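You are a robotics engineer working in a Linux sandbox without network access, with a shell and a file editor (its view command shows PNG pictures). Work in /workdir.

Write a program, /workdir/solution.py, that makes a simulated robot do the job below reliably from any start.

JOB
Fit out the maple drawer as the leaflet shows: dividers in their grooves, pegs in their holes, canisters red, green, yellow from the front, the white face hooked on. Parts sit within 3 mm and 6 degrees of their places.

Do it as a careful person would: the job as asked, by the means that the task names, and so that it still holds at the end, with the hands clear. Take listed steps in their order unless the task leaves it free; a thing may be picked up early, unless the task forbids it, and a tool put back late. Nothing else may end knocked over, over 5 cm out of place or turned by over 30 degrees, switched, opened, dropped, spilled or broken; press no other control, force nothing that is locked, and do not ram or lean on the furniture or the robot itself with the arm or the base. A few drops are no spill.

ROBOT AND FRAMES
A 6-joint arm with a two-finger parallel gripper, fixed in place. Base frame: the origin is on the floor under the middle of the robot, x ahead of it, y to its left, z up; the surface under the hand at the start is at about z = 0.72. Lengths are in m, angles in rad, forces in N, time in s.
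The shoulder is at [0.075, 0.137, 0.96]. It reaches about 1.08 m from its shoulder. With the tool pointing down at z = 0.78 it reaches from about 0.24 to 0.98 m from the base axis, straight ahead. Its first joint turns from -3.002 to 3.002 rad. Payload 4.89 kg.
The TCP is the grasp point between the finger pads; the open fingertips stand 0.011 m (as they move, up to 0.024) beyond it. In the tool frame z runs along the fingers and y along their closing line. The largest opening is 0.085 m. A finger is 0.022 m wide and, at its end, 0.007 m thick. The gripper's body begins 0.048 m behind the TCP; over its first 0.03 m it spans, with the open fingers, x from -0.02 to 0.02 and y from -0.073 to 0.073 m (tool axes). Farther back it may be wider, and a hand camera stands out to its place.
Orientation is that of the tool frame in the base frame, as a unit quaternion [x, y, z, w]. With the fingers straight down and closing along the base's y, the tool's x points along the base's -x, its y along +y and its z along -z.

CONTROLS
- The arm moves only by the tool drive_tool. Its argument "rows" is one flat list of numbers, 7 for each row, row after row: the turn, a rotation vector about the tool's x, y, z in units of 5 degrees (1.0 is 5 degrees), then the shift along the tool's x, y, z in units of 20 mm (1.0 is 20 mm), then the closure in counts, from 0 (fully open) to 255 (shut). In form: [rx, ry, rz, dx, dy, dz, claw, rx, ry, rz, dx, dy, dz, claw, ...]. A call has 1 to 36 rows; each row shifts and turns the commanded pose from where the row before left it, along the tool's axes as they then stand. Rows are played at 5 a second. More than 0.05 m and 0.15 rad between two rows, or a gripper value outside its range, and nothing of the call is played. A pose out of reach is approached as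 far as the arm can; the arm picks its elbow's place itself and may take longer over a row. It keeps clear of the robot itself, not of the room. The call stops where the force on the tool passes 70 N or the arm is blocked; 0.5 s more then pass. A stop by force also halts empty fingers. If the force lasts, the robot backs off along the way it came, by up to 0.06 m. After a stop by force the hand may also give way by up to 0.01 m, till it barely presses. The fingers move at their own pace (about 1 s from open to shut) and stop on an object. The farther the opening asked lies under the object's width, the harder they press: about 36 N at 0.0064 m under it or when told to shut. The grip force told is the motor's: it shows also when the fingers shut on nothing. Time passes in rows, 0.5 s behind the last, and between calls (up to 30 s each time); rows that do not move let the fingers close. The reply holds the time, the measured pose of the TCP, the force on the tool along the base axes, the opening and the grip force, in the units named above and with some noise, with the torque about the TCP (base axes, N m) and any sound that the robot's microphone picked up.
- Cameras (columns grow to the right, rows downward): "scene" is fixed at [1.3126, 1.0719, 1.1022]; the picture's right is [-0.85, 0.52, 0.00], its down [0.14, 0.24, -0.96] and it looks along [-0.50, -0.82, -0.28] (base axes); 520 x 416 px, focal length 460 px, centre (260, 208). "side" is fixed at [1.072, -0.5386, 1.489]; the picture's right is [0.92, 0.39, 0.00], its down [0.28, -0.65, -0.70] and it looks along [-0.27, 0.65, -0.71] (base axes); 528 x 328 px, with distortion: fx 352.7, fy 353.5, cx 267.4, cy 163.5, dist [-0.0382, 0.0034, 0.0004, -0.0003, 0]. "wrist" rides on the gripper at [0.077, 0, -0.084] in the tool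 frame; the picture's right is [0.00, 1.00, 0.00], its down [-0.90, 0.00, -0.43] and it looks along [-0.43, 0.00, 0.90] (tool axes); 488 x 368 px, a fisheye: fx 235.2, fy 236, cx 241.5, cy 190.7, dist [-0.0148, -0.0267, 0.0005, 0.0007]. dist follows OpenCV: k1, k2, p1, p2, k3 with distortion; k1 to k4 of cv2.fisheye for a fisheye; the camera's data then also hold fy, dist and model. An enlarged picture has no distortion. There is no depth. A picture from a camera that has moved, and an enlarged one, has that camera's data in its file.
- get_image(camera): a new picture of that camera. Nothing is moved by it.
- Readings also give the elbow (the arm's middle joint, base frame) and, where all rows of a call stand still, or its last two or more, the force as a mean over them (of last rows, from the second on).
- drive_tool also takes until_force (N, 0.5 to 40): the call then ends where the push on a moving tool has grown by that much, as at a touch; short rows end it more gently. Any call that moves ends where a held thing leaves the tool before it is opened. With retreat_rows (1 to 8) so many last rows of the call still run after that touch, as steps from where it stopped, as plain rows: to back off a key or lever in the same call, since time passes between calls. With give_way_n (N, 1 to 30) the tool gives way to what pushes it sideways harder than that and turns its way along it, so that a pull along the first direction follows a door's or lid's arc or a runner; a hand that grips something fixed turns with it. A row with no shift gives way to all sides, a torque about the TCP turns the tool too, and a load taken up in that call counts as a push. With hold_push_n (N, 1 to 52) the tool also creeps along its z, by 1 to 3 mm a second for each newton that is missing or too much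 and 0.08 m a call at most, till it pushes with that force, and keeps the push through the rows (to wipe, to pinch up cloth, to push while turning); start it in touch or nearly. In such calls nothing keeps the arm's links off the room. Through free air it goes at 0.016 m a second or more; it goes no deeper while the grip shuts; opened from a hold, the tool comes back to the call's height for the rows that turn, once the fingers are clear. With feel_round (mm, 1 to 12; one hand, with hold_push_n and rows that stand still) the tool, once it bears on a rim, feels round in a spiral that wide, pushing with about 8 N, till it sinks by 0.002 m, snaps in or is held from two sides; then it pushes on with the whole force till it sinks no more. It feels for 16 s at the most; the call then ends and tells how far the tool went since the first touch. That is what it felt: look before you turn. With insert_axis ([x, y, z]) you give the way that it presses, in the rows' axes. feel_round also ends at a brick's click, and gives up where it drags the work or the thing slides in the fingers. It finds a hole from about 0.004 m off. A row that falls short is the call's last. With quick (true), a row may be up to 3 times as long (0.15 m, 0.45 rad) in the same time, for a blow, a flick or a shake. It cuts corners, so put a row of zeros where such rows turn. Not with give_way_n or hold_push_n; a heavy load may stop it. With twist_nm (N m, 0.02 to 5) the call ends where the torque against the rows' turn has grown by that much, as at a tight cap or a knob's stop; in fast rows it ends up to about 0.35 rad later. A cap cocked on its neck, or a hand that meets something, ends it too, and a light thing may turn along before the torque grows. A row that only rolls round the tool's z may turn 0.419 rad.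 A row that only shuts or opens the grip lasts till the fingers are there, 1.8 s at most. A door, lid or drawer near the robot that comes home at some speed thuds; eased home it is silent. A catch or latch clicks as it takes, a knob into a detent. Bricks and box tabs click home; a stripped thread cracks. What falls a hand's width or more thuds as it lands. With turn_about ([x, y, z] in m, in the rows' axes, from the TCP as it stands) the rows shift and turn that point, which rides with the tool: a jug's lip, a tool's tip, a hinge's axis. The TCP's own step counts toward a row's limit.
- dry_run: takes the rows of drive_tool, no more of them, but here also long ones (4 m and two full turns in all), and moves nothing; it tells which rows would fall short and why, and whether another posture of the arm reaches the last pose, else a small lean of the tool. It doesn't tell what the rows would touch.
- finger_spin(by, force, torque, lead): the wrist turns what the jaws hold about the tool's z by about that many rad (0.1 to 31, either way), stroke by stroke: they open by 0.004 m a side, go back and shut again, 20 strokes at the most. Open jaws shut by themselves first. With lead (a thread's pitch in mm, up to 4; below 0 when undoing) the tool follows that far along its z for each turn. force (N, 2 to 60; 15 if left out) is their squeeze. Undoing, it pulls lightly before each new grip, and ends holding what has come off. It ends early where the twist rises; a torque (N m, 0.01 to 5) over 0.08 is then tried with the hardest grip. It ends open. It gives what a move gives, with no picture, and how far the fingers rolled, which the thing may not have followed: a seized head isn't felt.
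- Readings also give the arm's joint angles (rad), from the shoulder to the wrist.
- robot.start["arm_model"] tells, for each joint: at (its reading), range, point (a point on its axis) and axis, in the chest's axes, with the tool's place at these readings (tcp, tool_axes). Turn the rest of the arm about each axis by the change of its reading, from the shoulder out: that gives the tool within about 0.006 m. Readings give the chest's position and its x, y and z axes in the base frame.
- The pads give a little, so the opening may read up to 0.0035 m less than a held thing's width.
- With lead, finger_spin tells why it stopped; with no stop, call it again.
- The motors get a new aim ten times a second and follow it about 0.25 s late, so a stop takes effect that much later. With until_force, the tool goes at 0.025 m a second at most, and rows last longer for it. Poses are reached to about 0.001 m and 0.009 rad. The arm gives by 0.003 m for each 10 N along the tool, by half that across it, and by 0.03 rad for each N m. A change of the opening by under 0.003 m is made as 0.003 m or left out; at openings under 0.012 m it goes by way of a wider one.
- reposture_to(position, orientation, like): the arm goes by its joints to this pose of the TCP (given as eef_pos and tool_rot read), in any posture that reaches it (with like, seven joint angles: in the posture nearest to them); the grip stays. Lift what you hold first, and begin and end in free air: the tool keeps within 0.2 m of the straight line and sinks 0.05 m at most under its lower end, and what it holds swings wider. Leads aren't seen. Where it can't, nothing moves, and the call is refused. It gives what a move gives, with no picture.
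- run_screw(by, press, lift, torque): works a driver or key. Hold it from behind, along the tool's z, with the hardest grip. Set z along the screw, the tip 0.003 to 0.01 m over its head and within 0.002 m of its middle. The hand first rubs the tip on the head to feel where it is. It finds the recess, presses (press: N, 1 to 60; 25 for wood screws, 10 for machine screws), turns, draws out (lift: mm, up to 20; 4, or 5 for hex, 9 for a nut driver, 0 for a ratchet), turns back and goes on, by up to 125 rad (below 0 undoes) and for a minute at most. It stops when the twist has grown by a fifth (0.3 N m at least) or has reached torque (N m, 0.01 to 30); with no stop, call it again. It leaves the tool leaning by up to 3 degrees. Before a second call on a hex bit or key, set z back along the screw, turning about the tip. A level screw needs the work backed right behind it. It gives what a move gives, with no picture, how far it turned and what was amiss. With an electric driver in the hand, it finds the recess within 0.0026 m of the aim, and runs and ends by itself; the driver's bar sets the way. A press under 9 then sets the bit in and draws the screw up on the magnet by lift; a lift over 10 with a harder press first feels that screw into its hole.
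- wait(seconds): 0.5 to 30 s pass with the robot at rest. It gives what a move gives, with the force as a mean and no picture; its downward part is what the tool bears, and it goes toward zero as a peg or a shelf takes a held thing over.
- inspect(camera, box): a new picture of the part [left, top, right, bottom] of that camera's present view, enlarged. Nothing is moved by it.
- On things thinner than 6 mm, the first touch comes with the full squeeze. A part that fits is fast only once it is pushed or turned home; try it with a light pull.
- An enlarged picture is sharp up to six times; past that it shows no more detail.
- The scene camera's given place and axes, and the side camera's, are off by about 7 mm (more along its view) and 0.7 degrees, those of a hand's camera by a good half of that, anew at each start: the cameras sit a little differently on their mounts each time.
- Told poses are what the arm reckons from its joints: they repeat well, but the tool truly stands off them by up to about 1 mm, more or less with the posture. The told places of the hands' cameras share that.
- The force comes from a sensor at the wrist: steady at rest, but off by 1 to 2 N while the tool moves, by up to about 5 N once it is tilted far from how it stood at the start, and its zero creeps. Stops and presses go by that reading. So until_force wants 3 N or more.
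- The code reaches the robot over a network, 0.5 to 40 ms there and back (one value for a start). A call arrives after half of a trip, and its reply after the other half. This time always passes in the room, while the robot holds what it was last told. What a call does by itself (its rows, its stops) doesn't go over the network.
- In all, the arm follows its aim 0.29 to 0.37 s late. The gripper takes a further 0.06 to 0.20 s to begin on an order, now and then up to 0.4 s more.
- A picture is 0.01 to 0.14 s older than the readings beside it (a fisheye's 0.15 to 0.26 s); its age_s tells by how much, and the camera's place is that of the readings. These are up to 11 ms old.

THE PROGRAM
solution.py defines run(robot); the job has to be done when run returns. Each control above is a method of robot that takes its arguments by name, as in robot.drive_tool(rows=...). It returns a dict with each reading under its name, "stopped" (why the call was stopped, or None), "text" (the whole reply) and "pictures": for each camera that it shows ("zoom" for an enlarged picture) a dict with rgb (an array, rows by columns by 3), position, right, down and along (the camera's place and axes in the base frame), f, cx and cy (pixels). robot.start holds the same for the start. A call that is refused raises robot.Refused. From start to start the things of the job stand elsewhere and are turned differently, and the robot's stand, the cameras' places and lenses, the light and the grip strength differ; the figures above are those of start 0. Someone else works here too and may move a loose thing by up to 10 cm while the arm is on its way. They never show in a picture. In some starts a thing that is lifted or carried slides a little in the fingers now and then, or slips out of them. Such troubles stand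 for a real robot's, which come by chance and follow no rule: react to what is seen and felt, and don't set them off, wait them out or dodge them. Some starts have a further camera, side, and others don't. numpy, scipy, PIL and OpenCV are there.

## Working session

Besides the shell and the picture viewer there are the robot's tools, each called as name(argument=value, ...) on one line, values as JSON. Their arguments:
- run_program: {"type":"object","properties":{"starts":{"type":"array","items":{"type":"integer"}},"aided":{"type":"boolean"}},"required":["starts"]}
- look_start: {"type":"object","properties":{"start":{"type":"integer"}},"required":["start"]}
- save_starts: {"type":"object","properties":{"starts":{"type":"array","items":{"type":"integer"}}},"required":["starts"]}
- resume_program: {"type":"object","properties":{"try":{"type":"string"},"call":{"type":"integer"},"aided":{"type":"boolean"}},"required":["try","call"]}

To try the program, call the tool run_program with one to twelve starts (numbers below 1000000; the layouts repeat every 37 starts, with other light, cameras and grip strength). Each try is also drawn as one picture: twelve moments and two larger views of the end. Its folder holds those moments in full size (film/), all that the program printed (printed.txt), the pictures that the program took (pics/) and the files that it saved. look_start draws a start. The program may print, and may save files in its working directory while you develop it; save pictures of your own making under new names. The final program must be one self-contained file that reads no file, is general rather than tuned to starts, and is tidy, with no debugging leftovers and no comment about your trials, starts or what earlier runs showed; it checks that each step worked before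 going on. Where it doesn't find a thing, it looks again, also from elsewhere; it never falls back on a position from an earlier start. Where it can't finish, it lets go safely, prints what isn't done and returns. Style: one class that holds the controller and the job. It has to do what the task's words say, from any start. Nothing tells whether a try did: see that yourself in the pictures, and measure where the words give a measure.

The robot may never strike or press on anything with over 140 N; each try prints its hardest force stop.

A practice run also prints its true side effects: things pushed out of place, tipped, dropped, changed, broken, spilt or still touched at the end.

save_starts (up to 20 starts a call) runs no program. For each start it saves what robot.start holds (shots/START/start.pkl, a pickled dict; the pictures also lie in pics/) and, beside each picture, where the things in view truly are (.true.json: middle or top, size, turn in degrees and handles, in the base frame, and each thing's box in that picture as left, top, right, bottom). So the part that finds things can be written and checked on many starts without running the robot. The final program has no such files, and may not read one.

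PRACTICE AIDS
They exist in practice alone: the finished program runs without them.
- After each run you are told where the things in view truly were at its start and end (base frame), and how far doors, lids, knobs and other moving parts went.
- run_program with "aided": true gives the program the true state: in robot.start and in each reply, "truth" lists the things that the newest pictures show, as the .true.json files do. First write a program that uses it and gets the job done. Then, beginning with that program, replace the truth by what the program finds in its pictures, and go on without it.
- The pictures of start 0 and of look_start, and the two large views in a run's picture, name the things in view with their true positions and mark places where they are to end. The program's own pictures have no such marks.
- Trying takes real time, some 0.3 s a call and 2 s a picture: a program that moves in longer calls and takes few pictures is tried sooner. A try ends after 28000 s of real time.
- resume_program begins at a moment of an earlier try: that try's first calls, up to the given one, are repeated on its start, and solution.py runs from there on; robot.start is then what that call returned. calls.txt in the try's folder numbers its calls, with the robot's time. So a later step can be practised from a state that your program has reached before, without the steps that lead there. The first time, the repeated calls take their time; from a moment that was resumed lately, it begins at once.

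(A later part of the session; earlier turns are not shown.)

```bash
cd /workdir && sed -n 1,420p src/b_class.py
```

```text
class DrawerFitter:
    """The robot's controller and the job."""

    LEAFLET_BOXES = ((((-2, -210, 0), (3, 210, 303)), frame(94, 0, 0, pitch=-30.4)),
                     (((-96, -170, 0), (60, 170, 4)), frame()),
                     (((-96, -115, 0), (-20, 115, 170)), frame()))
    DRAWER_BOXES = (((-112, -162, 0), (-100, 162, RIM)), ((100, -162, 0), (112, 162, RIM)),
                    ((-112, -162, 0), (112, -150, RIM)), ((-112, 150, 0), (112, 162, RIM)))
    RACK_BOX = ((-52, -96, 0), (52, 96, 20))
    BLOCK_BOX = ((-40, -78, 0), (40, 78, 16))
    REST_BOX = ((-120, -30, -6), (120, 36, 20))
    TABLE_BOX = ((-2000, -2000, -100), (2000, 2000, 0))

    def __init__(self, robot):
        self.robot = robot
        start = robot.start
        self.read(start)
        self.claw = 0.0
        chest = rigid(1000 * np.array(start["chest position"]), np.array(start["chest axes"]).T)
        arm = start["arm_model"]
        self.base = carried(chest, 1000 * np.array(arm["point"][0]))
        self.fisheye = start["pictures"]["wrist"]
        tool = rigid(self.tool[:3, 3], chest[:3, :3] @ np.array(arm["tool_axes"]).T)
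        self.mount = inv(tool) @ self.camera_pose(self.fisheye)
        self.aim, self.readings = tool, 1
        self.lens = np.eye(4)
        self.drawer = self.leaflet = self.leaflet_home = None
        self.drawer_model, self.leaflet_model = drawer_shape(), leaflet_shape()
        self.holders = {}
        self.held = self.grasp = None
        self.skews, self.ground = [], []
        self.list_parts()

    def list_parts(self):
        """The parts in the leaflet's order.

        A part's place is its pose in the drawer, its slot the one in its holder,
        and its ledge one in which it can stand on the drawer's rim.
        """
        def part(name, kind, model, size, place, slot=None, ledge=None):
            body = ((-size[0] / 2, -size[1] / 2, 0), (size[0] / 2, size[1] / 2, size[2]))
            return SimpleNamespace(name=name, kind=kind, model=model, size=size, body=body, place=place,
                                   slot=slot, ledge=ledge, pose=None, last_seen=None, done=False)

        def divider(name, length, notches, place, slot):
            ledge = frame(0, -156, RIM) if length > 200 else frame(-106, -85, RIM, 90)
            return part(name, "divider", divider_shape(length, notches), (length, 8, 45), place,
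                        frame(0, 80 - 40 * slot, 6), ledge)

        self.dividers = [
            divider("long notched divider", 207, SHORT_GROOVES, frame(0, LONG_GROOVES[0], FLOOR), 1),
            divider("first plain divider", 207, (), frame(0, LONG_GROOVES[1], FLOOR), 0),
            divider("second plain divider", 207, (), frame(0, LONG_GROOVES[2], FLOOR), 2),
            divider("back short divider", 122, (), frame(SHORT_GROOVES[0], -92.45, FLOOR, 90), 3),
            divider("front short divider", 122, (), frame(SHORT_GROOVES[1], -92.45, FLOOR, 90), 4)]
        slots = [frame(x, y, 5.2) for x, y in product((-24, 24), (55, 0, -55))]
        self.pegs = [part(f"peg {number}", "peg", peg_shape(), (16, 16, 66), frame(x, y, BOARD - 11), slot)
                     for number, ((x, y), slot) in enumerate(zip(HOLES[::-1], slots), 1)]
        self.canisters = [part(f"{colour} canister", "canister", canister_shape(colour), (64, 52, 68),
                               frame(x, sum(LONG_GROOVES[1:]) / 2, FLOOR))
                          for colour, x in CANISTER_PLACES.items()]
        self.face = part("white face", "face", face_shape(), (340, 18, 90), frame(121.3, 0, 2.5, -90),
                         ledge=frame(34, 0, RIM, -90))
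        self.parts = self.dividers + self.pegs + self.canisters + [self.face]

    # ---------------------------------------------------------------- moving

    def read(self, reply):
        self.tool = rigid(1000 * np.array(reply["eef_pos"]), Rotation.from_quat(reply["tool_rot"]).as_matrix())
        self.force = np.array(reply.get("mean force", reply["contact_force"]))
        self.torque = np.array(reply["torque"])
        self.opening = 1000 * reply["gripper_width"]
        self.stopped = reply["stopped"]

    def play(self, rows, **options):
        """Plays rows. Tells whether they ran to their end, and raises if the held thing is gone."""
        for first in range(0, len(rows), 36):
            flat = [float(value) for row in rows[first:first + 36] for value in row]
            self.read(self.robot.drive_tool(rows=flat, **options))
            if self.stopped:
                self.aim, self.readings = self.tool, 0
            if self.held and ("left the tool" in (self.stopped or "") or self.opening < 4):
                lost, self.held = self.held, None
                lost.pose, lost.last_seen = None, self.tool @ inv(self.grasp)
                raise RuntimeError(f"the {lost.name} slipped out of the fingers")
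            if self.stopped:
                return False
        return True

    def drive(self, poses, pace=42.0, still=0, **options):
        """Moves through the poses in straight lines, by at most pace mm a row."""
        rows = []
        for pose in poses:
            distance, angle = apart(self.aim, pose)
            for step in between(self.aim, pose, max(1, int(np.ceil(max(distance / pace, angle / 7.5))))):
                change, self.aim = inv(self.aim) @ step, step
                turn = Rotation.from_matrix(change[:3, :3]).as_rotvec(degrees=True)
                rows.append([*turn / 5, *change[:3, 3] / 20, self.claw])
        return self.play(rows + [[0] * 6 + [self.claw]] * still, **options)

    def glide(self, poses, pace=42.0):
        """Moves to a pose in free air, where the readings tell what pose the arm is aiming at."""
        if not self.drive(poses, pace, still=2):
            raise RuntimeError(f"the arm was stopped on its way ({self.stopped})")
        distance, angle = apart(self.aim, self.tool)
        self.readings = 1 if distance > 2 or angle > 1 else min(self.readings + 1, 5)
        self.aim = between(self.aim, self.tool, self.readings)[0]

    def press(self, force, rows, **options):
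        """Pushes along the fingers with that force."""
        finished = self.drive([], still=rows, hold_push_n=force, **options)
        if finished:
            self.aim = self.aim @ frame(z=(inv(self.aim) @ self.tool)[2, 3] + 0.45 * force)
        return finished

    def aim_fingers(self, opening):
        self.claw = float(np.clip((85.3 - opening) / 0.335, 0, 255))

    def set_fingers(self, opening):
        self.aim_fingers(opening)
        self.play([[0] * 6 + [self.claw]])

    def things(self, but=None):
        """What is known to stand on the table besides the leaflet, as (box, pose)."""
        found = [(part.body, part.pose) for part in self.parts
                 if part.pose is not None and part is not self.held and part is not but]
        if self.drawer is not None:
            found += [(box, self.drawer) for box in self.DRAWER_BOXES]
        return found + list(self.holders.values())

    def obstacles(self, but=None):
        return self.things(but) + self.leaflet_obstacles() + [(self.TABLE_BOX, frame(z=TABLE))]

    def leaflet_obstacles(self):
        if self.leaflet is None:
            return []
        return [(box, self.leaflet @ pose) for box, pose in self.LEAFLET_BOXES]

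    def hand(self, opening=None):
        """The hand and what it holds, as spheres in the tool frame."""
        if self.held:
            return np.r_[hand_beads(self.opening + 4), moved_beads(inv(self.grasp), box_beads(self.held.body))]
        aimed = 85.3 - 0.335 * self.claw
        return np.r_[hand_beads(aimed), hand_beads(self.opening)] if opening is None else hand_beads(opening)

    def room(self, tool, hand, obstacles):
        """How much room the hand and the arm have at a pose, in mm; far below zero out of reach."""
        arm = arm_beads(self.base, tool)
        if arm is None:
            return -1000.0
        return min(gap(arm, self.leaflet_obstacles()) - 8, gap(moved_beads(tool, hand), obstacles))

    def bearing(self, pose):
        return float(np.degrees(np.arctan2(*(pose[:3, 3] - self.base)[1::-1])))

    def within_reach(self, pose):
        """The pose, drawn toward the robot as far as the arm needs it."""
        inward = np.r_[self.base[:2] - pose[:2, 3], 0]
        for distance in range(0, 400, 10):
            nearer = shifted(pose, *distance * inward / np.linalg.norm(inward))
            arm = arm_beads(self.base, nearer)
            if arm is not None and gap(arm, self.leaflet_obstacles()) > 25:
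                return nearer
        return pose

    def route(self, start, goal):
        """Poses that lead from start to goal, clear of everything."""
        hand, obstacles = self.hand(), self.obstacles()
        needed = min(10.0, self.room(start, hand, obstacles) - 1, self.room(goal, hand, obstacles) - 1)

        def raised(pose, height):
            return self.within_reach(shifted(pose, z=max(height - pose[2, 3], 0)))

        def is_clear(poses):
            for one, other in zip([start] + poses, poses):
                distance, angle = apart(one, other)
                steps = between(one, other, int(max(distance / 12, angle / 4)) + 1)
                if any(self.room(step, hand, obstacles) < needed for step in steps):
                    return False
            return True

        def options():
            yield [goal]
            lowest = min(start[2, 3], goal[2, 3])
            for height in lowest + np.array([25, 55, 90, 130, 190, 280]):
                first, last = raised(start, height), raised(goal, height)
                yield from ([first, goal], [last, goal], [first, last, goal])
            hub = frame(*(start if self.drawer is None else self.drawer)[:2, 3]) @ DOWN
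            for height in (930, 1000, 1100):
                yield [raised(start, height), raised(hub, height), raised(goal, height), goal]

        if arm_beads(self.base, goal) is not None:
            needed = max(needed, -5.0)
            for poses in options():
                if is_clear(poses):
                    return poses
        raise RuntimeError("there is no clear way for the arm")

    def travel(self, goal, then=()):
        self.glide(self.route(self.aim, goal) + list(then))

    # --------------------------------------------------------------- looking

    @staticmethod
    def camera_pose(picture):
        axes = np.column_stack([picture["right"], picture["down"], picture["along"]])
        return rigid(1000 * np.array(picture["position"]), axes)

    def look(self, points):
        """An enlarged picture from the wrist that takes in these points."""
        eye = self.fisheye
        centre, size = np.array([eye["cx"], eye["cy"]]), np.array(eye["rgb"].shape[1::-1])
        angles = np.linspace(1e-6, 1.4, 300)
        radii = eye["f"] * angles * (1 + eye["dist"][0] * angles ** 2 + eye["dist"][1] * angles ** 4)

        def bent(flat, source, target):
            length = np.linalg.norm(flat, axis=1, keepdims=True) + 1e-9
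            return flat / length * np.interp(length, source, target)

        seen = carried(inv(self.tool @ self.mount @ self.lens), points)
        flat = np.clip(seen[:, :2] / np.maximum(seen[:, 2:], 10), -1.5, 1.5)
        low, high = flat.min(0), flat.max(0)
        wanted = bent(np.array(corners((low, high))), np.tan(angles), radii) + centre
        first, last = np.sort(wanted, 0)[1:3]
        for margin in range(0, 200, 3):
            box = np.array([np.clip(first - margin, 0, size - 24), np.clip(last + margin, 24, size)]).round()
            shown = bent(np.array(corners(box)) - centre, radii, np.tan(angles))
            middle, half = (shown.min(0) + shown.max(0)) / 2, np.ptp(shown, axis=0).max() / 2
            if (box[1] - box[0] >= 24).all() and (middle - half <= low).all() and (middle + half >= high).all():
                break
        picture = self.robot.inspect(camera="wrist", box=[int(side) for side in box.ravel()])["pictures"]["zoom"]
        told = self.camera_pose(picture)
        self.tool = told @ inv(self.mount)
        return SimpleNamespace(
            image=cv2.GaussianBlur(picture["rgb"].astype(np.float32), (0, 0), 0.6), focal=picture["f"],
            centre=np.array([picture["cx"], picture["cy"]]) - 0.5, told=told, camera=told @ self.lens,
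            tool=self.tool, opening=self.opening + (5 if self.held and self.held.kind != "peg" else 0))

    def look_round(self, pose, x, y, z):
        """A picture of a box that stands on this pose."""
        return self.look(carried(pose, corners(((-x, -y, 0), (x, y, z)))))

    def view_from(self, target, distance, yaw=0.0, tilt=0.0):
        """Takes the camera to that distance from a point, with the open fingers out of the way."""
        eye = self.mount[:3, 3] + distance * np.array([-np.sin(0.22), 0, np.cos(0.22)])
        turned = frame(yaw=yaw, pitch=-tilt) @ DOWN
        if not self.held:
            self.aim_fingers(85)
        self.travel(self.within_reach(shifted(turned, *(np.asarray(target) - carried(turned, eye)))))

    def blockers(self, seen):
        """What may hide parts of the thing that is looked at."""
        found = []
        for part in self.parts:
            if part is not seen and (part.done or part is self.held):
                boxes = [part.body, *part.model.boxes]
                found.append((np.array(boxes) + [[-1.5], [1.5]], self.pose_of(part)))
        return found if seen is None else found + [(self.drawer_model.boxes, self.drawer)]

    def pose_of(self, part):
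        return self.tool @ inv(self.grasp) if part is self.held else part.pose

    # ------------------------------------------------------------- the survey

    def survey(self):
        """Finds the drawer and the leaflet, and with the drawer, how the camera sits on the wrist."""
        self.drive([shifted(self.aim, z=max(0, TABLE + 460 - self.aim[2, 3]))])
        for x, y in ((640, 150), (640, -150), (560, 400), (480, 100)):
            self.travel(frame(x, y, TABLE + 540, pitch=12) @ DOWN)
            below = frame(x + 110, y, TABLE)
            view = self.look_round(below, 300, 330, 0)
            score, pose = scan(view, self.drawer_model, below, 240, 180)[0]
            found = fit([view], self.drawer_model, pose, (10, 10, 10, 0.5, 0.5, 2), reaches=(6, 4, 2, 1))
            if found.quality > 0.65:
                break
        else:
            raise RuntimeError("the drawer was not found")
        self.drawer = frame(*pose[:2, 3], TABLE, heading(found.pose))
        views = [self.look_round(self.drawer, 130, 180, RIM)]
        self.leaflet = self.drawer @ frame(-330, -10)
        overview = self.look_at_leaflet()
        self.find_leaflet(overview)
        middle, ahead = carried(self.drawer, (0, 0, RIM)), heading(self.drawer)
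        for distance, yaw, tilt in ((250, 80, -6), (230, 0, -14), (250, -80, -6)):
            self.view_from(middle, distance, ahead + yaw, tilt)
            views.append(self.look_round(self.drawer, 116, 166, RIM))
        self.calibrate(views)
        overview.camera = overview.told @ self.lens
        if not self.find_leaflet(overview):
            self.search_leaflet()
        self.leaflet_home = self.leaflet
        self.ground += [carried(self.leaflet, (-60, 0, 0)), self.drawer[:3, 3]]

    def calibrate(self, views):
        marks, seen = np.array(corners(((-100, -150, BOARD), (100, 150, RIM)))), []
        for view in views:
            pose = scan(view, self.drawer_model, self.drawer, 25, 3, count=1)[0][1]
            found = fit([view], self.drawer_model, pose, (8, 8, 8, 1, 1, 1), reaches=(8, 5, 3, 1.5, 0.7))
            if found.quality > 0.6:
                seen.append((view, carried(inv(view.camera) @ found.pose, marks)))
        if len(seen) < 3:
            raise RuntimeError("the drawer was not seen clearly")

        def misses(values):
            drawer = carried(self.drawer @ frame(*values[:2], yaw=values[2]), marks)
            errors = [carried(view.told @ twist(values[3:]), points) - drawer for view, points in seen]
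            return np.r_[np.ravel(errors), values[3:] / np.repeat([4, 0.007], 3)]

        values = least_squares(misses, np.zeros(9), x_scale=[1] * 6 + [0.002] * 3).x
        for view in views:
            view.camera = view.told @ twist(values[3:])
        found = fit([view for view, _ in seen], self.drawer_model, self.drawer @ frame(*values[:2], yaw=values[2]),
                    (3, 3, 0.3, 0.03, 0.03, 0.5), reaches=(2, 1, 0.5, 0.5), lens_spread=(2, 2, 2, 0.2, 0.2, 0.2))
        if found.quality < 0.6:
            raise RuntimeError("the views of the drawer don't agree")
        self.drawer, self.lens = found.pose, twist(values[3:]) @ found.lens

    def track_drawer(self):
        """Notes where the drawer shows from here: it is loose, and gives way to a push."""
        view = self.look(carried(self.tool, corners(((0, -115, 60), (150, 115, 60)))))
        found = fit([view], self.drawer_model, self.drawer, (2, 2, 0, 0, 0, 0.4), reaches=(3, 1.5, 0.7, 0.5),
                    blockers=self.blockers(None))
        if found.quality < 0.6:
            self.search_drawer()
            raise RuntimeError("the drawer was not where it had been")
        self.note_drawer(found.pose)

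    def search_drawer(self):
        def judge(view, found):
            fits = [fit([view], self.drawer_model, pose, (5, 5, 0, 0, 0, 2), reaches=(4, 2, 1, 0.5),
                        blockers=self.blockers(None)) for _, pose in found]
            best = max(fits, key=lambda item: item.quality)
            return best.pose if best.quality > 0.55 else None

        self.glide([self.within_reach(shifted(self.aim, z=60))])
        pose = self.search(self.drawer_model, self.drawer, 130, 45, judge)
        if pose is None:
            raise RuntimeError("the drawer was not found")
        self.note_drawer(pose)

    def note_drawer(self, pose):
        for part in self.parts:
            if part.done:
                part.pose = pose @ inv(self.drawer) @ part.pose
        self.drawer = pose

    def look_at_leaflet(self):
        outline = corners(((-150, -320, 0), (130, 320, 0))) + corners(((-110, -320, 265), (0, 320, 265)))
        return self.look(carried(self.leaflet, outline))

    def find_leaflet(self, view):
        """Tells whether the leaflet shows clearly in this picture, and notes its likeliest pose."""
        options, spread = [], (10, 10, 0.3, 0.05, 0.05, 3)
        for _, pose in scan(view, self.leaflet_model, self.leaflet, 150, 25):
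            pose = fit([view], self.leaflet_model, pose, spread, reaches=(8, 4)).pose
            pose = slide([view], self.leaflet_model, pose, 1, 90)
            options.append(fit([view], self.leaflet_model, pose, spread, reaches=(8, 4, 2)))
        best = max(options, key=lambda found: found.quality)
        if best.quality > 0.25:
            self.leaflet = levelled(best.pose)
        return best.quality > 0.5

    def search_leaflet(self):
        self.aim_fingers(85)
        for x, y in ((220, 0), (270, 70), (240, -70)):
            self.travel(self.within_reach(self.leaflet @ frame(x, y, 520, pitch=20) @ DOWN))
            if self.find_leaflet(self.look_at_leaflet()):
                return
        raise RuntimeError("the leaflet was not found")

    # ------------------------------------------------------ finding the parts

    def search(self, model, around, reach, turns, judge):
        """Looks for a thing near a pose, from one place after another, till judge accepts a find."""
        for distance, yaw, x, y in ((330, 0, 0, 0), (280, 50, 30, 60), (280, -50, -30, -60), (420, 0, -80, 0)):
            self.view_from(carried(around, (x, y, 60)), distance, self.bearing(around) + yaw)
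            view = self.look_round(around, reach + 60, reach + 60, 0)
            found = judge(view, scan(view, model, around, reach, turns))
            if found is not None:
                return found
        return None

    def find_in_holder(self, part):
        """Finds the rack or the block by the parts that still stand in it."""
        parts = [other for other in self.parts if other.kind == part.kind and other.slot is not None]
        box = self.RACK_BOX if part.kind == "divider" else self.BLOCK_BOX
        (x0, y0, _), (x1, y1, top) = box
        edges = rectangle(x0, x1, y0, y1, top) if part.kind == "peg" else []
        model = joined([(other.model, other.slot) for other in parts], *edges)
        known = self.holders.get(part.kind)
        around = known[1] if known else self.drawer @ frame(40 if part.kind == "divider" else -150, -350)
        pose = self.search(model, around, 130, 90, lambda _, found: found[0][1] if found[0][0] > 0.25 else None)
        if pose is None:
            raise RuntimeError(f"the {part.name} was not found")
        self.holders[part.kind] = box, pose
        self.ground.append(pose[:3, 3])
        for other in parts:
            other.pose = pose @ other.slot

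    def measure(self, view, part, pose, spread=(5, 5, 0.2, 0.05, 0.05, 4)):
        """Fits a part that stands about at that pose."""
        blockers = self.blockers(part)
        if part.kind in ("divider", "face"):
            pose = fit([view], part.model, pose, spread, reaches=(3, 1.5), blockers=blockers).pose
            pose = slide([view], part.model, pose, 0, 20, blockers)
        return fit([view], part.model, pose, spread, reaches=(3, 2, 1, 0.5), blockers=blockers)

    def find_loose(self, part):
        """Finds a canister or the face, and notes where the others of them stand."""
        def best_in(view, thing, found):
            if found[0][0] < 0.2:
                return None
            fits = [(score, self.measure(view, thing, pose)) for score, pose in found]
            score, best = max(fits, key=lambda item: item[0] * item[1].quality)
            return best.pose if best.quality > 0.45 else None

        def stand(thing):
            return shifted(around, z=6 if thing is self.face else 0)
```

```bash
cd /workdir && sed -n 420,889p src/b_class.py
```

```text
            return shifted(around, z=6 if thing is self.face else 0)

        def judge(view, found):
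            for other in self.canisters + [self.face]:
                if other is not part and not other.done:
                    pose = best_in(view, other, scan(view, other.model, stand(other), 230, 90))
                    if pose is not None:
                        self.note(other, pose)
            if found[0][0] < 0.2:
                return None
            near = self.look_round(found[0][1], part.size[0] / 2 + 25, part.size[1] / 2 + 35, part.size[2])
            return best_in(near, part, scan(near, part.model, found[0][1], 25, 180 if part is self.face else 90))

        around = self.drawer @ frame(-40, 330)
        pose = self.search(part.model, stand(part), 230, 90, judge)
        if pose is None:
            raise RuntimeError(f"the {part.name} was not found")
        self.note(part, pose)

    def note(self, part, pose):
        part.pose = levelled(pose)
        self.ground.append(pose[:3, 3])
        if part is self.face:
            self.holders["face"] = self.REST_BOX, part.pose

    def locate(self, part):
        if part.last_seen is not None:
            for yaw, tilt in ((0, -12), (70, 10), (-70, 10)):
                self.view_from((*part.last_seen[:2, 3], TABLE + 30), 330, yaw, tilt)
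                self.look_round(frame(*part.last_seen[:2, 3], TABLE), 200, 200, 60)
            raise ValueError("lost")
        if part.slot is not None:
            self.find_in_holder(part)
        else:
            self.find_loose(part)

    # ------------------------------------------------------- taking them up

    def grips(self, part):
        """Ways to hold a part for putting it in: (cost, tool pose in its frame, opening)."""
        top = part.size[2]
        if part.kind == "divider":
            offsets = (0, -14) if len(part.model.creases) > 2 else (0, -15, -30) if part.size[0] > 200 else (-22,)
            return [(tilt - x / 10, grip_at(x - 12 * np.sin(np.radians(tilt)), top - 4 + tilt / 4, tilt), 24)
                    for x in offsets for tilt in (0, 5, 10, 15)]
        if part.kind == "peg":
            return [(abs(yaw) / 30, grip_at(0, top - 3, 0, yaw - heading(part.pose)), 32)
                    for yaw in (0, 30, -30, 60, -60)]
        if part.kind == "face":
            return [(tilt, grip_at(-12 * np.sin(np.radians(tilt)), top + tilt / 5, tilt), 40) for tilt in (0, 5, 10)]
        return [(abs(tilt) + abs((heading(part.pose) + yaw + 180) % 360 - 180) / 30,
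                 grip_at(-12 * np.sin(np.radians(tilt)), top + 0.5 + abs(tilt) / 5, tilt, yaw), 72)
                for yaw in (0, 180) for tilt in (0, 10, -10, 20, -20, 30, -30)]

    def pinches(self, part):
        """Ways to get hold of a canister that stands too far off to be gripped for putting it in."""
        away = self.bearing(part.pose) - heading(part.pose)
        return [(tilt / 3 + abs(askew) + inset + turn / 9,
                 grip_at(-inset, part.size[2] - 9, tilt, side + askew) @ frame(yaw=turn), 85)
                for side, askew in product((0, 90, 180, 270), (0, 12, -12, 24, -24))
                if np.cos(np.radians(side + askew - away)) > 0.5
                for tilt, inset, turn in product((15, 25, 35, 43, 50), (0, 8, 15), (0, 180))]

    def hover_over(self, part, grip):
        """From where the fingers go down to a grip."""
        return shifted(part.pose @ grip @ frame(z=-30), z=16)

    def choose(self, part, grips, goal):
        """The cheapest of the grips that leaves room where the part is taken, and for which there is a goal."""
        obstacles, best = self.obstacles(but=part), None
        for cost, grip, opening in sorted(grips(part), key=lambda option: option[0]):
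            if best and cost > best[0]:
                break
            hand, tool = hand_beads(opening), part.pose @ grip
            poses = [tool, shifted(tool, z=16), self.hover_over(part, grip)]
            if any(self.room(pose, hand, obstacles) < 2 for pose in poses):
                continue
            cost += max(0, 35 - gap(arm_beads(self.base, tool), self.leaflet_obstacles())) / 2
            if (best is None or cost < best[0]) and goal(part, grip) is not None:
                best = cost, grip, opening
        return best and best[1:]

    def check_place(self, part):
        """Looks at a part from close by. Tells how far off it was thought to be, or None if it isn't there."""
        view = self.look_round(part.pose, part.size[0] / 2 + 14, part.size[1] / 2 + 14, part.size[2])
        guess = scan(view, part.model, part.pose, 12, 0 if part.kind == "peg" else 6, count=1)[0][1]
        found = max((self.measure(view, part, pose) for pose in (guess, part.pose)), key=lambda item: item.quality)
        if found.quality < 0.5:
            part.pose = None
            return None
        before = part.pose
        part.pose = frame(*found.pose[:3, 3], heading(before if part.kind == "peg" else found.pose))
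        distance, angle = apart(before, part.pose)
        return max(distance, 1.5 * angle)

    def take(self, part, grips, goal):
        """Looks at a part from just above it and takes it. Tells whether it was where it was thought."""
        for _ in range(3):
            choice = self.choose(part, grips, goal)
            if choice is None:
                raise RuntimeError(f"there is no room to grip the {part.name}")
            grip, opening = choice
            self.aim_fingers(opening)
            self.travel(self.hover_over(part, grip))
            offset = self.check_place(part)
            if offset is None:
                return False
            if offset < 6:
                break
        grip = grip @ frame(y=-np.median(self.skews or [0]))
        above = self.hover_over(part, grip)
        self.drive([above] + between(above, part.pose @ grip, 3)[:1])
        reached = self.drive([part.pose @ grip], pace=5, until_force=5)
        felt = (inv(part.pose) @ self.tool)[:3, 3] - grip[:3, 3]
        felt -= (felt @ grip[:3, 1]) * grip[:3, 1]
        grasp = frame(yaw=45 - (heading(grip @ DOWN) + 45) % 90) @ shifted(grip, *felt)
        if reached:
            self.set_fingers(0)
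        if not reached or abs(self.opening + 1 - abs(grasp[:3, 1]) @ part.size) > 2.5:
            self.set_fingers(opening)
            self.drive([above])
            part.pose = None
            return False
        self.held, self.grasp, part.slot = part, grasp, None
        lift = 20 if part.kind == "canister" else 35
        self.glide([shifted(self.aim, z=16), self.within_reach(shifted(self.aim, z=lift))], pace=22)
        return True

    # ------------------------------------------------- what is out of reach

    def free_spot(self, part, grip):
        """A near, bare place on the table where a part that is held so can be stood, if there is one."""
        here = levelled(self.pose_of(part))
        obstacles, things, hand = self.obstacles(but=part), self.things(but=part), hand_beads(85)
        (x0, y0, _), (x1, y1, _) = np.min(self.ground, 0), np.max(self.ground, 0)
        spots = [frame(x, y, TABLE, heading(here)) for x, y in lattice((x0, x1, 20), (y0, y1, 36))
                 if 480 < np.hypot(*(self.base[:2] - (x, y))) < 885]
        body = box_beads(np.add(part.body, ((-12, -18, 0), (12, 18, 0))))
        bare = (spot for spot in sorted(spots, key=lambda pose: np.linalg.norm((pose - here)[:2, 3]))
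                if gap(moved_beads(spot, body), things + self.leaflet_obstacles()) > 10)
        for spot in islice(bare, 30 if part is self.held else 6):
            ends = [spot @ grip, shifted(spot @ grip @ frame(z=-35), z=16)]
            upright = [spot @ grip_at(0, part.size[2], yaw=turn) for turn in (0, 180)]
            way = [arm_beads(self.base, shifted(step @ grip, z=20)) for step in between(here, spot, 5)]
            if (all(self.room(tool, hand, obstacles) > 6 for tool in ends)
                    and any(self.room(tool, hand, obstacles) > 10 for tool in upright)
                    and all(arm is not None and gap(arm, self.leaflet_obstacles()) > 12 for arm in way)):
                return spot
        return None

    def set_down(self, part):
        """Stands the held part on the table."""
        spot = self.free_spot(part, self.grasp)
        if spot is None:
            raise RuntimeError(f"there is no bare place for the {part.name}")
        self.travel(shifted(spot @ self.grasp, z=20))
        self.drive([shifted(spot @ self.grasp, z=-3)], pace=3, until_force=4)
        self.let_go(part, spot, shifted(self.aim @ frame(z=-35), z=16), opening=85)

    def bring_nearer(self, part):
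        """Sets a canister nearer. The leaflet is moved aside first if the arm can't reach over it."""
        if self.choose(part, self.pinches, self.free_spot) is None:
            self.move_leaflet(self.leaflet_aside(part))
        elif self.take(part, self.pinches, self.free_spot):
            self.set_down(part)

    def leaflet_path(self, goal):
        """The leaflet's way to a place: back, along the table, and forward. None if something is in it."""
        back = min(self.leaflet[0, 3], goal[0, 3])
        path = [shifted(pose, x=back - pose[0, 3]) for pose in (self.leaflet, goal)] + [goal]
        stand, things = box_beads(((-96, -210, 0), (98, 210, 6))), self.things()
        needed = min(14.0, gap(moved_beads(self.leaflet, stand), things) - 2,
                     gap(moved_beads(self.leaflet_home, stand), things) - 2)
        steps = [step for one, other in zip([self.leaflet] + path, path) for step in between(one, other, 8)]
        return path if all(gap(moved_beads(step, stand), things) > needed for step in steps) else None

    def leaflet_aside(self, part):
        """The nearest place for the leaflet that leaves the arm room to reach the part."""
        here = self.leaflet
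        for along in range(160, 401, 40):
            goals = (shifted(self.leaflet_home, -back, -along) for back in range(0, 121, 10))
            goal = next((goal for goal in goals if self.leaflet_path(goal)), None)
            if goal is not None and goal[1, 3] < here[1, 3] - 25:
                self.leaflet = shifted(goal, y=40)
                choice, self.leaflet = self.choose(part, self.pinches, self.free_spot), here
                if choice is not None and self.leaflet_grip(self.leaflet_path(goal)) is not None:
                    return goal
        raise RuntimeError(f"the {part.name} is out of reach")

    def leaflet_grip(self, path):
        """A grip on the leaflet's top edge that the arm can follow along the path."""
        steps = [step for one, other in zip([self.leaflet] + path, path) for step in between(one, other, 6)]
        for lean, y, turn in product((0, 25, -25), (0, 60, 120, -60, 170), (90, -90)):
            grip = frame(-55, y, 263, pitch=-30.4) @ frame(z=-8, roll=lean) @ frame(yaw=turn) @ DOWN
            arms = [(arm_beads(self.base, step @ grip @ frame(z=-back)), step) for step in steps for back in (0, 60)]
            if all(arm is not None and gap(arm, [(box, step @ pose) for box, pose in self.LEAFLET_BOXES]) > 25
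                   for arm, step in arms):
                return grip
        return None

    def move_leaflet(self, goal):
        """Carries the leaflet to that place, just off the table."""
        for _ in range(5):
            self.search_leaflet()
            distance, angle = apart(self.leaflet, goal)
            if distance < 20 and angle < 6:
                return
            path = self.leaflet_path(goal)
            grip = path and self.leaflet_grip(path)
            if grip is None:
                break
            self.aim_fingers(50)
            self.travel(self.leaflet @ grip @ frame(z=-60))
            self.drive([self.leaflet @ grip @ frame(z=-42)])
            if self.drive([self.leaflet @ grip], pace=5, until_force=4):
                self.set_fingers(0)
                lifted = [shifted(pose, z=4) @ grip for pose in [self.leaflet] + path]
                self.drive(lifted + [goal @ grip], pace=14, still=1)
                self.leaflet = levelled(self.tool @ inv(grip))
            self.set_fingers(50)
            self.drive([self.aim @ frame(z=-60)], pace=20)
        raise RuntimeError("the leaflet could not be moved")

    # ------------------------------------------------------- putting them in

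    def stages(self, part):
        """Heights over its place at which a part has to pass something, highest first."""
        if part.kind == "divider":
            return (RIM - FLOOR,) if part.size[0] > 200 else (RIM - FLOOR, 45, 22.5)
        return {"peg": (11,), "canister": (RIM - FLOOR - 4, 42), "face": (19,)}[part.kind]

    def over_place(self, part, way, height, out=0.0):
        """A part's pose at a height over its place. way is a turn, and a lean about the front rim."""
        turn, lean = way
        hinge = frame(106, 0, RIM, pitch=-lean) @ frame(out - 106, 0, height - RIM)
        return self.drawer @ hinge @ part.place @ frame(yaw=turn)

    def release_height(self, part, grip):
        """How high over its place the face is let go, so that the fingers stay off the rim."""
        if part is not self.face:
            return 0.0
        tips = carried(part.place @ grip, [(x, 0, 24) for x in (-11, 11)])
        return max(RIM + 2 - tips[:, 2].min(), 0.0)

    def placing(self, part, grip):
        """The way in which a part that is held so can be put in, if there is one."""
        turns = {"peg": [-heading(grip @ DOWN)], "canister": [0, 180]}.get(part.kind, [0])
        ways = [(turn, lean) for lean in (range(0, 13, 2) if part is self.face else (0,)) for turn in turns]
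        ways.sort(key=lambda way: (way[1], (self.over_place(part, way, 0) @ grip)[0, 0]))
        obstacles, hand = self.obstacles(but=part), hand_beads(part.size[1] + 8)
        for way in ways:
            out = 11 * (part is self.face)
            places = ((self.release_height(part, grip), 0), (self.stages(part)[0] + 14, out),
                      (RIM - part.place[2, 3] + 16, out))
            if all(self.room(self.over_place(part, way, *place) @ grip, hand, obstacles) > 0 for place in places):
                return way
        return None

    def level(self, part):
        """Presses the held part on the rim, which sets it level and tells how deep it is held."""
        self.travel(self.drawer @ part.ledge @ self.grasp @ frame(z=-25))
        self.track_drawer()
        stand = self.drawer @ part.ledge
        self.drive([stand @ self.grasp @ frame(z=-18)])
        free = self.force
        self.press(13, 14)
        held, pads = self.pose_of(part), frame(*self.grasp[:3, 3])
        grasp = pads @ frame(pitch=-np.degrees(np.arcsin(held[2, 0]))) @ inv(pads) @ self.grasp
        height = (self.tool @ inv(grasp))[2, 3] - stand[2, 3] + 0.5
        bore = self.force[2] - free[2] > 6 and -12 < height < 25
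        if bore:
            self.grasp = shifted(grasp, z=height)
        slack = self.grasp[2, 3] - part.size[2]
        if bore and slack > 8:
            self.grip_deeper(part, slack)
            bore = False
        self.glide([shifted(self.aim, z=20)])
        return bore

    def grip_deeper(self, part, depth):
        """Takes a new hold of a part that stands on the rim, the fingers staying close round it."""
        self.aim, self.held = self.tool, None
        self.set_fingers(part.size[1] + 6)
        self.drive([shifted(self.aim, z=-depth)], pace=5)
        self.set_fingers(0)
        self.held, self.grasp = part, shifted(self.grasp, z=-depth)

    def sight(self, part):
        """Looks at the held part and at the drawer, to tell how they stand to each other."""
        length, width, top = part.size
        held = self.pose_of(part)
        if part.ledge is not None:
            end = max(-length / 2 - 10, -137)
            points = corners(((end, -18, top), (self.grasp[0, 3], 18, top))) + [(end, 0, 0)]
        else:
            points = corners(((-length / 2 - 14, -width / 2 - 14, -8), (length / 2, width / 2 + 14, top)))
        view = self.look(carried(held, points))
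        before = view.tool @ inv(self.grasp)
        if part.ledge is not None:
            spread, pads = (3, 0.5, 0.02, 0.01, 0.01, 0.02), before @ frame(*self.grasp[:3, 3])
            pose = fit([view], part.model, before, spread, reaches=(2, 1), pivot=pads).pose
            pose = slide([view], part.model, pose, 0, 9)
        else:
            spread, pads = (0.7, 0.3, 4, 0.03, 2, 0 if part.kind == "peg" else 0.05), view.tool
            pose = slide([view], part.model, before @ frame(z=-8), 2, 12)
        found = fit([view], part.model, pose, spread, reaches=(2, 1, 0.5, 0.5), pivot=pads)
        if found.quality > 0.3:
            self.grasp = inv(found.pose) @ view.tool
            if part.kind == "divider":
                self.skews.append(-self.grasp[1, 3])
        self.track_drawer()

    def pressed(self, free):
        """Whether the held part bears on something, against the readings in free air."""
        return self.force[2] - free[2] > 2.0

    def wiggle(self, pose, radius):
        """Circles outward round a pose and comes back to it."""
        angles = np.arange(1, 8 * int(np.ceil(radius / 0.7)) + 1) * np.pi / 4
        sizes = np.minimum(radius, 0.6 + radius * angles / angles[-1])
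        path = [shifted(pose, size * np.cos(angle), size * np.sin(angle)) for size, angle in zip(sizes, angles)]
        self.drive(path + [pose], still=3)

    def put_in(self, part):
        """Lowers the held part into its place and lets go."""
        out = 8.0 if part is self.face else 0.0
        hover = self.stages(part)[0] + {"divider": 6, "peg": 6, "canister": 9, "face": 12}[part.kind]
        clear = max(hover, RIM - part.place[2, 3] + 14 * (part.kind != "divider"))

        def tool_at(height, out=0.0):
            return self.over_place(part, way, height, out) @ self.grasp

        for attempt in range(5):
            if part.ledge is not None and not self.level(part):
                continue
            way = self.placing(part, self.grasp)
            if way is None:
                break
            self.travel(tool_at(clear, out))
            self.sight(part)
            self.glide([tool_at(hover, out)])
            if clear > hover + 20 or apart(self.tool, tool_at(hover, out))[0] > 1.5:
                self.sight(part)
            if out:
                self.drive([tool_at(hover - 3)], pace=3, still=3)
            if self.pass_stages(part, tool_at, 1.4 + 0.5 * attempt):
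                lowest = self.release_height(part, self.grasp)
                self.drive([tool_at(lowest - (0 if out else 3))], pace=5, still=2, until_force=14)
                if self.tool[2, 3] - tool_at(lowest)[2, 3] < min(self.stages(part)[-1] / 2.5, 10):
                    self.let_go(part, self.over_place(part, (way[0], 0), 0), tool_at(max(hover, 45)))
                    return
            self.glide([tool_at(hover), tool_at(clear + 10, out)], pace=12)
        self.set_down(part)
        raise RuntimeError(f"the {part.name} did not go in")

    def pass_stages(self, part, tool_at, radius):
        """Goes a little past each narrow place, and feels for the way where the part bears on an edge."""
        free = self.force
        for height in self.stages(part):
            self.drive([tool_at(height + 2.5), tool_at(height - 3)], pace=7, still=3)
            if self.pressed(free):
                self.wiggle(tool_at(height - 3), radius)
                self.drive([tool_at(height - 4.5)], still=3)
                if self.pressed(free):
                    return False
        return True

    def let_go(self, part, pose, above, opening=None):
        self.held, part.pose = None, pose
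        self.set_fingers(opening or self.opening + 9)
        self.glide([above], pace=30)

    def settle_face(self):
        """Feels how high the face hangs, and eases it to and fro till its hooks are down in their notches."""
        face = self.face
        for attempt in range(4):
            tips = grip_at(0, face.size[2] + 12)
            way = self.placing(face, tips)
            if way is None:
                break
            pose = self.over_place(face, (0, 0), 0)
            touch = rigid(carried(pose, (0, 0, face.size[2])), (self.over_place(face, way, 0) @ tips)[:3, :3])
            self.aim_fingers(0)
            self.glide([touch @ frame(z=-48)])
            self.press(8, 14)
            height = carried(self.tool, (0, 0, 24))[2] - touch[2, 3]
            self.glide([touch @ frame(z=-48)])
            if height < 2.5:
                return
            if attempt < 3:
                self.set_fingers(face.size[1] + 14)
                self.glide([touch @ frame(z=-12 - max(height - 6, 0))], pace=8)
                self.set_fingers(0)
                rest, reach = shifted(self.aim, z=-4), 2.5 + attempt
                sideways = [rest @ frame(x) for x in (0, reach, -reach, 0)]
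                self.drive(sideways + [shifted(rest, z=-3)], pace=1, still=2)
                self.set_fingers(face.size[1] + 14)
                self.glide([touch @ frame(z=-48)])
        raise RuntimeError("the face does not hang in its notches")

    # ------------------------------------------------------------- the job

    def shows_in_place(self, part):
        """Whether a picture from here shows the part where it was put."""
        view = self.look_round(part.pose, part.size[0] / 2 + 12, part.size[1] / 2 + 12, part.size[2])
        spread = (1.5, 1.5, 0.3, 0.05, 0.05, 0 if part.kind == "peg" else 1.5)
        found = fit([view], part.model, part.pose, spread, reaches=(3, 1.5, 0.7, 0.5), blockers=self.blockers(part))
        distance, angle = apart(found.pose, part.pose)
        return found.quality > 0.4 and distance < 3 and angle < 5

    def is_seated(self, part):
        if part is self.face:
            self.settle_face()
        if self.shows_in_place(part):
            return True
        for yaw in (60, -60, 0):
            self.view_from(carried(part.pose, (0, 0, part.size[2])), 220, heading(self.drawer) + yaw)
            self.track_drawer()
            if self.shows_in_place(part):
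                return True
        return False

    def work_on(self, part):
        """Takes the next step that a part needs."""
        if self.held:
            self.put_in(part)
            part.done = self.is_seated(part)
            if not part.done:
                part.pose, part.last_seen = None, part.pose
        elif part.pose is None:
            self.locate(part)
        elif part.kind == "canister" and self.choose(part, self.grips, self.placing) is None:
            self.bring_nearer(part)
        else:
            self.take(part, self.grips, self.placing)

    def fit_part(self, part):
        troubles = 0
        for _ in range(24):
            try:
                self.work_on(part)
            except RuntimeError as trouble:
                print(f"{part.name}: {trouble}")
                troubles += 1
            if part.done or troubles > 3:
                break
        return part.done

    def tidy_up(self):
        if self.held:
            self.set_down(self.held)
        if self.leaflet_home is not None and apart(self.leaflet, self.leaflet_home)[0] > 20:
            self.move_leaflet(self.leaflet_home)

    def run(self):
        try:
            self.survey()
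            for part in self.parts:
                if not part.done and not self.fit_part(part):
                    break
            self.tidy_up()
        except RuntimeError as trouble:
            print(trouble)
        self.drive([self.within_reach(shifted(self.aim, z=100))])
        missing = [part.name for part in self.parts if not part.done]
        print("Not done: " + ", ".join(missing) if missing else "The drawer is fitted out.")


def run(robot):
    DrawerFitter(robot).run()
```

```bash
cd /workdir && cat src/z_dev.py build.py lg.sh ov.py devlib.py plan_test.py; ls runs
```

```text
# ======== development hooks ========
import pickle, time, traceback
LOG = []; STATES = {}; RESUME = None
def _show(P):
    e = Rotation.from_matrix(P[:3, :3]).as_euler('ZYX', degrees=True); return '(%.2f %.2f %.2f|%.2f %.2f %.2f)' % (*P[:3, 3], *e)
def _slim(v):
    return {k: x for k, x in vars(v).items() if k != 'image'}
_fit = fit
def fit(views, model, pose, spread, **k):
    r = _fit(views, model, pose, spread, **k)
    LOG.append(dict(kind='fit', views=[_slim(v) for v in views], model=vars(model), pose=pose, spread=spread, k=k, out=r.pose, quality=r.quality))
    if VERBOSE: print('    fit', model.colour, [v.n for v in views], 'q%.2f' % r.quality, _show(r.pose), 'd', _show(inv(pose) @ r.pose))
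    return r
_scan = scan
def scan(view, model, around, reach, turns, count=3):
    r = _scan(view, model, around, reach, turns, count)
    LOG.append(dict(kind='scan', views=[_slim(view)], model=vars(model), pose=around, reach=reach, turns=turns, out=r[0][1], all=r))
    if VERBOSE: print('    scan', model.colour, view.n, [round(s, 2) for s, _ in r], _show(r[0][1]))
    return r
VERBOSE = True
class Spy:
    def __init__(s, robot): s.robot, s.start, s.Refused, s.n, s.t, s.truth = robot, robot.start, robot.Refused, 0, robot.start['time'], robot.start.get('truth')
    def __getattr__(s, name):
        def call(**k):
            r = getattr(s.robot, name)(**k); s.n += 1; s.t = r.get('time', s.t)
            if r.get('truth'): s.truth = r['truth']
            if name == 'inspect': s.pic = r['pictures']['zoom']
            elif 'eef_pos' in r:
                print('  #%d t%.1f %s%s' % (s.n, s.t, name if name != 'drive_tool' else '%dr' % (len(k['rows']) // 7), ''.join(' %s=%s' % i for i in k.items() if i[0] != 'rows')), np.round(np.array(r['eef_pos']) * 1000, 1), 'F', r.get('mean force', r['contact_force']), 'T', r['torque'], 'w%.1f' % (1000 * r['gripper_width']), (r['stopped'] or '')[:70], *[l for l in r['text'].split('\n') if 'sound' in l or 'heard' in l or 'felt' in l])
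            return r
        return call
def _wrap(name):
    f = getattr(DrawerFitter, name)
    def g(self, *a, **k):
        if name == 'fit_part' or name == 'locate' and a[0].last_seen is not None:
            STATES[self.robot.n] = pickle.dumps({k: v for k, v in vars(self).items() if k != 'robot'}); print('STATE', self.robot.n)
        print('>', name, *[x.name for x in a if hasattr(x, 'name')], 't%.0f' % self.robot.t); r = f(self, *a, **k)
        if name in ('sight', 'level'): print('  grasp', _show(self.grasp @ DOWN), 'drawer', _show(self.drawer), r, 'held', _show(self.pose_of(self.held)))
        if name == 'sight' and self.robot.truth:
            t = min(self.robot.truth, key=lambda t: np.linalg.norm(1000 * np.array(t['centre']) - self.tool[:3, 3])); print('  TRUTH', t['name'], t['centre'], t['yaw'], t['tilt'], t['foot_top_z'])
        if name == 'survey': print('  drawer', _show(self.drawer), 'lens', _show(self.lens), 'leaflet', _show(self.leaflet), 'mount', _show(self.mount))
        if name in ('shows_in_place', 'check_place'): print('  =', r, 'q%.2f' % LOG[-1]['quality'], _show(inv(LOG[-1]['pose']) @ LOG[-1]['out']))
        if name == 'search_leaflet': print('  leaflet', _show(self.leaflet), [(t['centre'], t['yaw']) for t in self.robot.truth or [] if t['name'] == 'leaflet'])
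        if name == 'take' and r: print('  grasp', _show(self.grasp @ DOWN))
        return r
    setattr(DrawerFitter, name, g)
for _n in ('survey', 'locate', 'take', 'put_in', 'sight', 'wiggle', 'level', 'fit_part', 'is_seated', 'let_go', 'bring_nearer', 'move_leaflet', 'recover', 'set_down', 'settle_face', 'grip_deeper', 'search_drawer', 'search_leaflet', 'shows_in_place', 'check_place'):
    if hasattr(DrawerFitter, _n): _wrap(_n)
_look = DrawerFitter.look
PICS = {}
def _look2(self, *a, **k):
    v = _look(self, *a, **k); v.n = self.robot.n; PICS[v.n] = cv2.imencode('.png', self.robot.pic['rgb'])[1]; return v
DrawerFitter.look = _look2
def run(robot):
    spy = Spy(robot); t = time.time()
    if RESUME:
        job = DrawerFitter.__new__(DrawerFitter); vars(job).update(pickle.loads(__import__('zlib').decompress(__import__('base64').b64decode(RESUME[1])))); job.robot = spy; spy.n = RESUME[0]; DrawerFitter.survey = lambda s: None
    else:
        job = DrawerFitter(spy); job.fisheye = {**job.fisheye, 'rgb': np.zeros_like(job.fisheye['rgb'][:, :, :1])}
    try:
        PLAN(job)
    except Exception:
        traceback.print_exc(file=__import__('sys').stdout); print('TRUTH', spy.truth)
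    pickle.dump((LOG, PICS), open('log.pkl', 'wb')); pickle.dump(STATES, open('states.pkl', 'wb'))
    print('\n' * 30 + 'END t%.0f real %.0f done' % (spy.t, time.time() - t), ''.join('x' if p.done else '-' for p in job.parts))
import sys,pickle,zlib,base64
"""build.py [dev|planX.py] [RUN CALL]"""
src=open('/workdir/src/a_geometry.py').read()+open('/workdir/src/b_class.py').read()
if len(sys.argv)>1:
    src+=open('/workdir/src/z_dev.py').read()+('\ndef PLAN(job): job.run()\n' if sys.argv[1]=='dev' else '\n'+open(sys.argv[1]).read())
if len(sys.argv)>2:
    st=pickle.load(open(f'/workdir/runs/{sys.argv[2]}/states.pkl','rb'))[int(sys.argv[3])]
    src+='\nRESUME = (%s, %r)\n'%(sys.argv[3],base64.b64encode(zlib.compress(st)))
open('/workdir/solution.py','w').write(src); compile(src,'solution.py','exec')
#!/bin/bash
# lg.sh RUN [from] [to] : compact log
grep -v '^$' runs/$1/printed.txt | grep -v '^    \(fit\|scan\)' | sed -e 's/stopped in row \([0-9]*\): the force on the tool changed.*/STOP row \1/' -e 's/  */ /g' | cut -c1-190 | sed -n "${2:-1},${3:-1000}p"
"""ov.py RUN n1 n2 ... : draws the last fit of each model on these pictures"""
from devlib import *
def loadrun(run):
    LOG,PICS=pickle.load(open(f'/workdir/runs/{run}/log.pkl','rb'))
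    def view(d): return SimpleNamespace(image=cv2.GaussianBlur(cv2.imdecode(PICS[d['n']],1).astype(np.float32),(0,0),.6),**d)
    return LOG,PICS,view
if __name__=='__main__':
    LOG,PICS,view=loadrun(sys.argv[1]); ims=[]; ns=[int(a) for a in sys.argv[2:]] or list(PICS); k=1.3 if len(ns)<7 else .9 if len(ns)<17 else .6
    for n in ns:
        last={}
        for e in LOG:
            for d in e['views']:
                if d['n']==n: last[e['model']['colour'],len(e['model']['marks'])]=(d,e)
        im=cv2.resize(cv2.imdecode(PICS[n],1)[:,:,::-1].copy(),None,fx=k,fy=k,interpolation=cv2.INTER_CUBIC if k>1 else cv2.INTER_AREA)
        for d,e in last.values(): im=draw(view(d),[(SimpleNamespace(**e['model']),e['out'],e.get('k',{}).get('blockers',()))],k,im)
        cv2.putText(im,str(n),(3,16),0,.6,(0,255,255),2); ims.append(im)
    mont(ims,'/workdir/view/a.png',min(len(ns),3 if len(ns)<7 else 4 if len(ns)<17 else 6))
import pickle,json,time,sys,cv2,numpy as np
exec(open('/workdir/src/a_geometry.py').read())
from mont import mont
np.set_printoptions(precision=2,suppress=True,linewidth=160)
MOUNT=rigid((77,0,-84),np.array([[0,1,0],[-.902,0,-.431],[-.431,0,.902]]).T)
def mkview(p,lens=np.eye(4),opening=85,mount=MOUNT):
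    told=rigid(np.array(p['position'])*1000,np.column_stack([p['right'],p['down'],p['along']]))
    return SimpleNamespace(image=cv2.GaussianBlur(p['rgb'].astype(np.float32),(0,0),.6),focal=p['f'],centre=np.array([p['cx'],p['cy']])-.5,camera=told@lens,tool=told@inv(mount),opening=opening)
def show(P): 
    e=Rotation.from_matrix(P[:3,:3]).as_euler('ZYX',degrees=True); return '(%.2f %.2f %.2f | %.2f %.2f %.2f)'%(*P[:3,3],*e)
def draw(view,items,k=1.5,im=None):
    """items: (model,pose,blockers)"""
    if im is None: im=cv2.resize(np.clip(view.image,0,255).astype(np.uint8)[:,:,::-1].copy(),None,fx=k,fy=k,interpolation=cv2.INTER_CUBIC)
    for model,pose,bl in items:
        h=match(view,model,pose,.5,bl) if len(model.cloud)+len(model.borders) else None
        if h is None:
            for a,b in pixels(view,carried(inv(view.camera)@pose,model.marks)): cv2.line(im,tuple(int(z) for z in (a+.5)*k),tuple(int(z) for z in (b+.5)*k),(0,255,255),1,cv2.LINE_AA)
            continue
        for a,b,c,s in zip(h.places,h.offsets,h.trust,h.scale): cv2.circle(im,tuple(int(round(z*8)) for z in (a+.5)*k-.5),9,(255,0,0) if c<.3 else (0,220,0) if abs(b)<max(1,.3*s) else (0,0,255),-1,cv2.LINE_AA,3)
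    return im
"""offline: are there grips and routes in each layout?"""
from devlib import *
import lay
exec(open('/workdir/src/b_class.py').read())
DR=pickle.load(open('drawers.pkl','rb'))
class R: pass
def setup(i):
    r=R(); r.start=pickle.load(open(f'shots/{i}/start.pkl','rb')); j=DrawerFitter(r); L=lay.layout(i)
    j.drawer=DR[i]
    if 'leaflet' in L: c,y,_=L['leaflet'][0]; j.leaflet=frame(c[0],c[1],TABLE,y-90)
    else:
        from lay import things
        best=[]
        for cam in ('side','scene'):
            if cam in r.start['pictures']:
                v=mkview(r.start['pictures'][cam]); v.tool=frame(z=5000); best.append(scan(v,j.leaflet_model,j.drawer@frame(-325,0),120,12,count=1)[0])
        j.leaflet=max(best,key=lambda b:b[0])[1]
    j.leaflet_home=j.leaflet; j.ground=[carried(j.leaflet,(-60,0,0)),j.drawer[:3,3]]
    for p in j.canisters: c,y,_=L[p.name][0]; j.note(p,frame(c[0],c[1],TABLE,y-90))
    c,y,_=L['white drawer face'][0]; j.note(j.face,frame(c[0],c[1],TABLE+6,y+180))
    P=np.mean([c for c,_,_ in L.get('walnut cup peg',[])],0); j.holders['peg']=j.BLOCK_BOX,frame(P[0],P[1],TABLE,L['peg block'][0][1]-90 if 'peg block' in L else 10)
    Rk=np.mean([c for n in L if 'divider' in n for c,_,_ in L[n]],0); j.holders['divider']=j.RACK_BOX,frame(Rk[0],Rk[1],TABLE,L['long plain divider'][0][1])
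    j.ground+= [P,Rk]
    for p in j.dividers+j.pegs: p.done=True; p.pose=j.drawer@p.place
    return j
def gd(g):
    tilt=np.degrees(np.arccos(-g[2,2])); return 't%.0f'%tilt+('up' if g[2,0]>.05 else '')+' a%.0f x%.0f'%((heading(g@DOWN)+45)%90-45,np.hypot(*g[:2,3]))
if __name__=='__main__':
  for i in [int(a) for a in sys.argv[1:]] or range(37):
    t=time.process_time(); j=setup(i); o='%2d'%i
    try:
        for p in j.canisters:
            ch=j.choose(p,j.grips,j.placing)
            if ch is None:
                ch=j.choose(p,j.pinches,j.free_spot)
                if ch is None:
                    goal=j.leaflet_aside(p); g=j.leaflet_grip(j.leaflet_path(goal)); o+=' LEAF(%.0f %.0f y%.0f)'%(*(goal-j.leaflet)[:2,3],g[1,3]); j.leaflet=goal
                    ch=j.choose(p,j.pinches,j.free_spot)
                o+=' pinch '+gd(ch[0])+' g%.0f'%gap(arm_beads(j.base,p.pose@ch[0]),j.leaflet_obstacles()); j.aim=j.tool=frame(720,450,1000)@DOWN; j.opening=85; j.claw=0; j.route(j.aim,j.hover_over(p,ch[0]))
                j.held,j.grasp=p,frame(yaw=45-(heading(ch[0]@DOWN)+45)%90)@ch[0]; j.tool=j.aim=j.within_reach(shifted(p.pose@ch[0],z=20)); j.opening=52
                spot=j.free_spot(p,j.grasp); rt=j.route(j.aim,shifted(spot@j.grasp,z=20)); o+=' ->%.0f,%.0f(%d)'%(*(spot-p.pose)[:2,3],len(rt)); p.pose=spot; j.held=None
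                ch=j.choose(p,j.grips,j.placing)
            o+=' %s:'%p.name[0]+gd(ch[0])[:5]+'|'
            j.held,j.grasp=p,ch[0]; j.aim=j.within_reach(shifted(p.pose@ch[0],z=20)); j.opening=52; way=j.placing(p,ch[0]); j.route(j.aim,j.over_place(p,way,84)@ch[0])
            j.held=None; p.done=True; p.pose=j.drawer@p.place
        ch=j.choose(j.face,j.grips,j.placing); o+=' face '+gd(ch[0])[:3]+' lean %s %s'%(j.placing(j.face,ch[0])[1],j.placing(j.face,grip_at(0,102))[1])
        j.held,j.grasp,j.opening=j.face,ch[0],18; j.route(j.drawer@j.face.ledge@ch[0]@frame(z=-13),j.over_place(j.face,j.placing(j.face,ch[0]),89.5,8)@ch[0])
    except Exception as e: o+=' FAIL '+repr(e)
    print(o,'%.0fs'%(time.process_time()-t),flush=True)
002_start1
004_start0
005_start0
006_start0
007_start0
007_start34
007_start37
007_start7
008_start0
009_start0
010_start18
011_start18
012_start18
013_start18
014_start18
015_start18
016_start18
017_start18
018_start0
018_start11
018_start34
019_start1
019_start10
019_start12
019_start13
019_start2
019_start3
019_start4
019_start5
019_start6
019_start7
019_start8
019_start9
```

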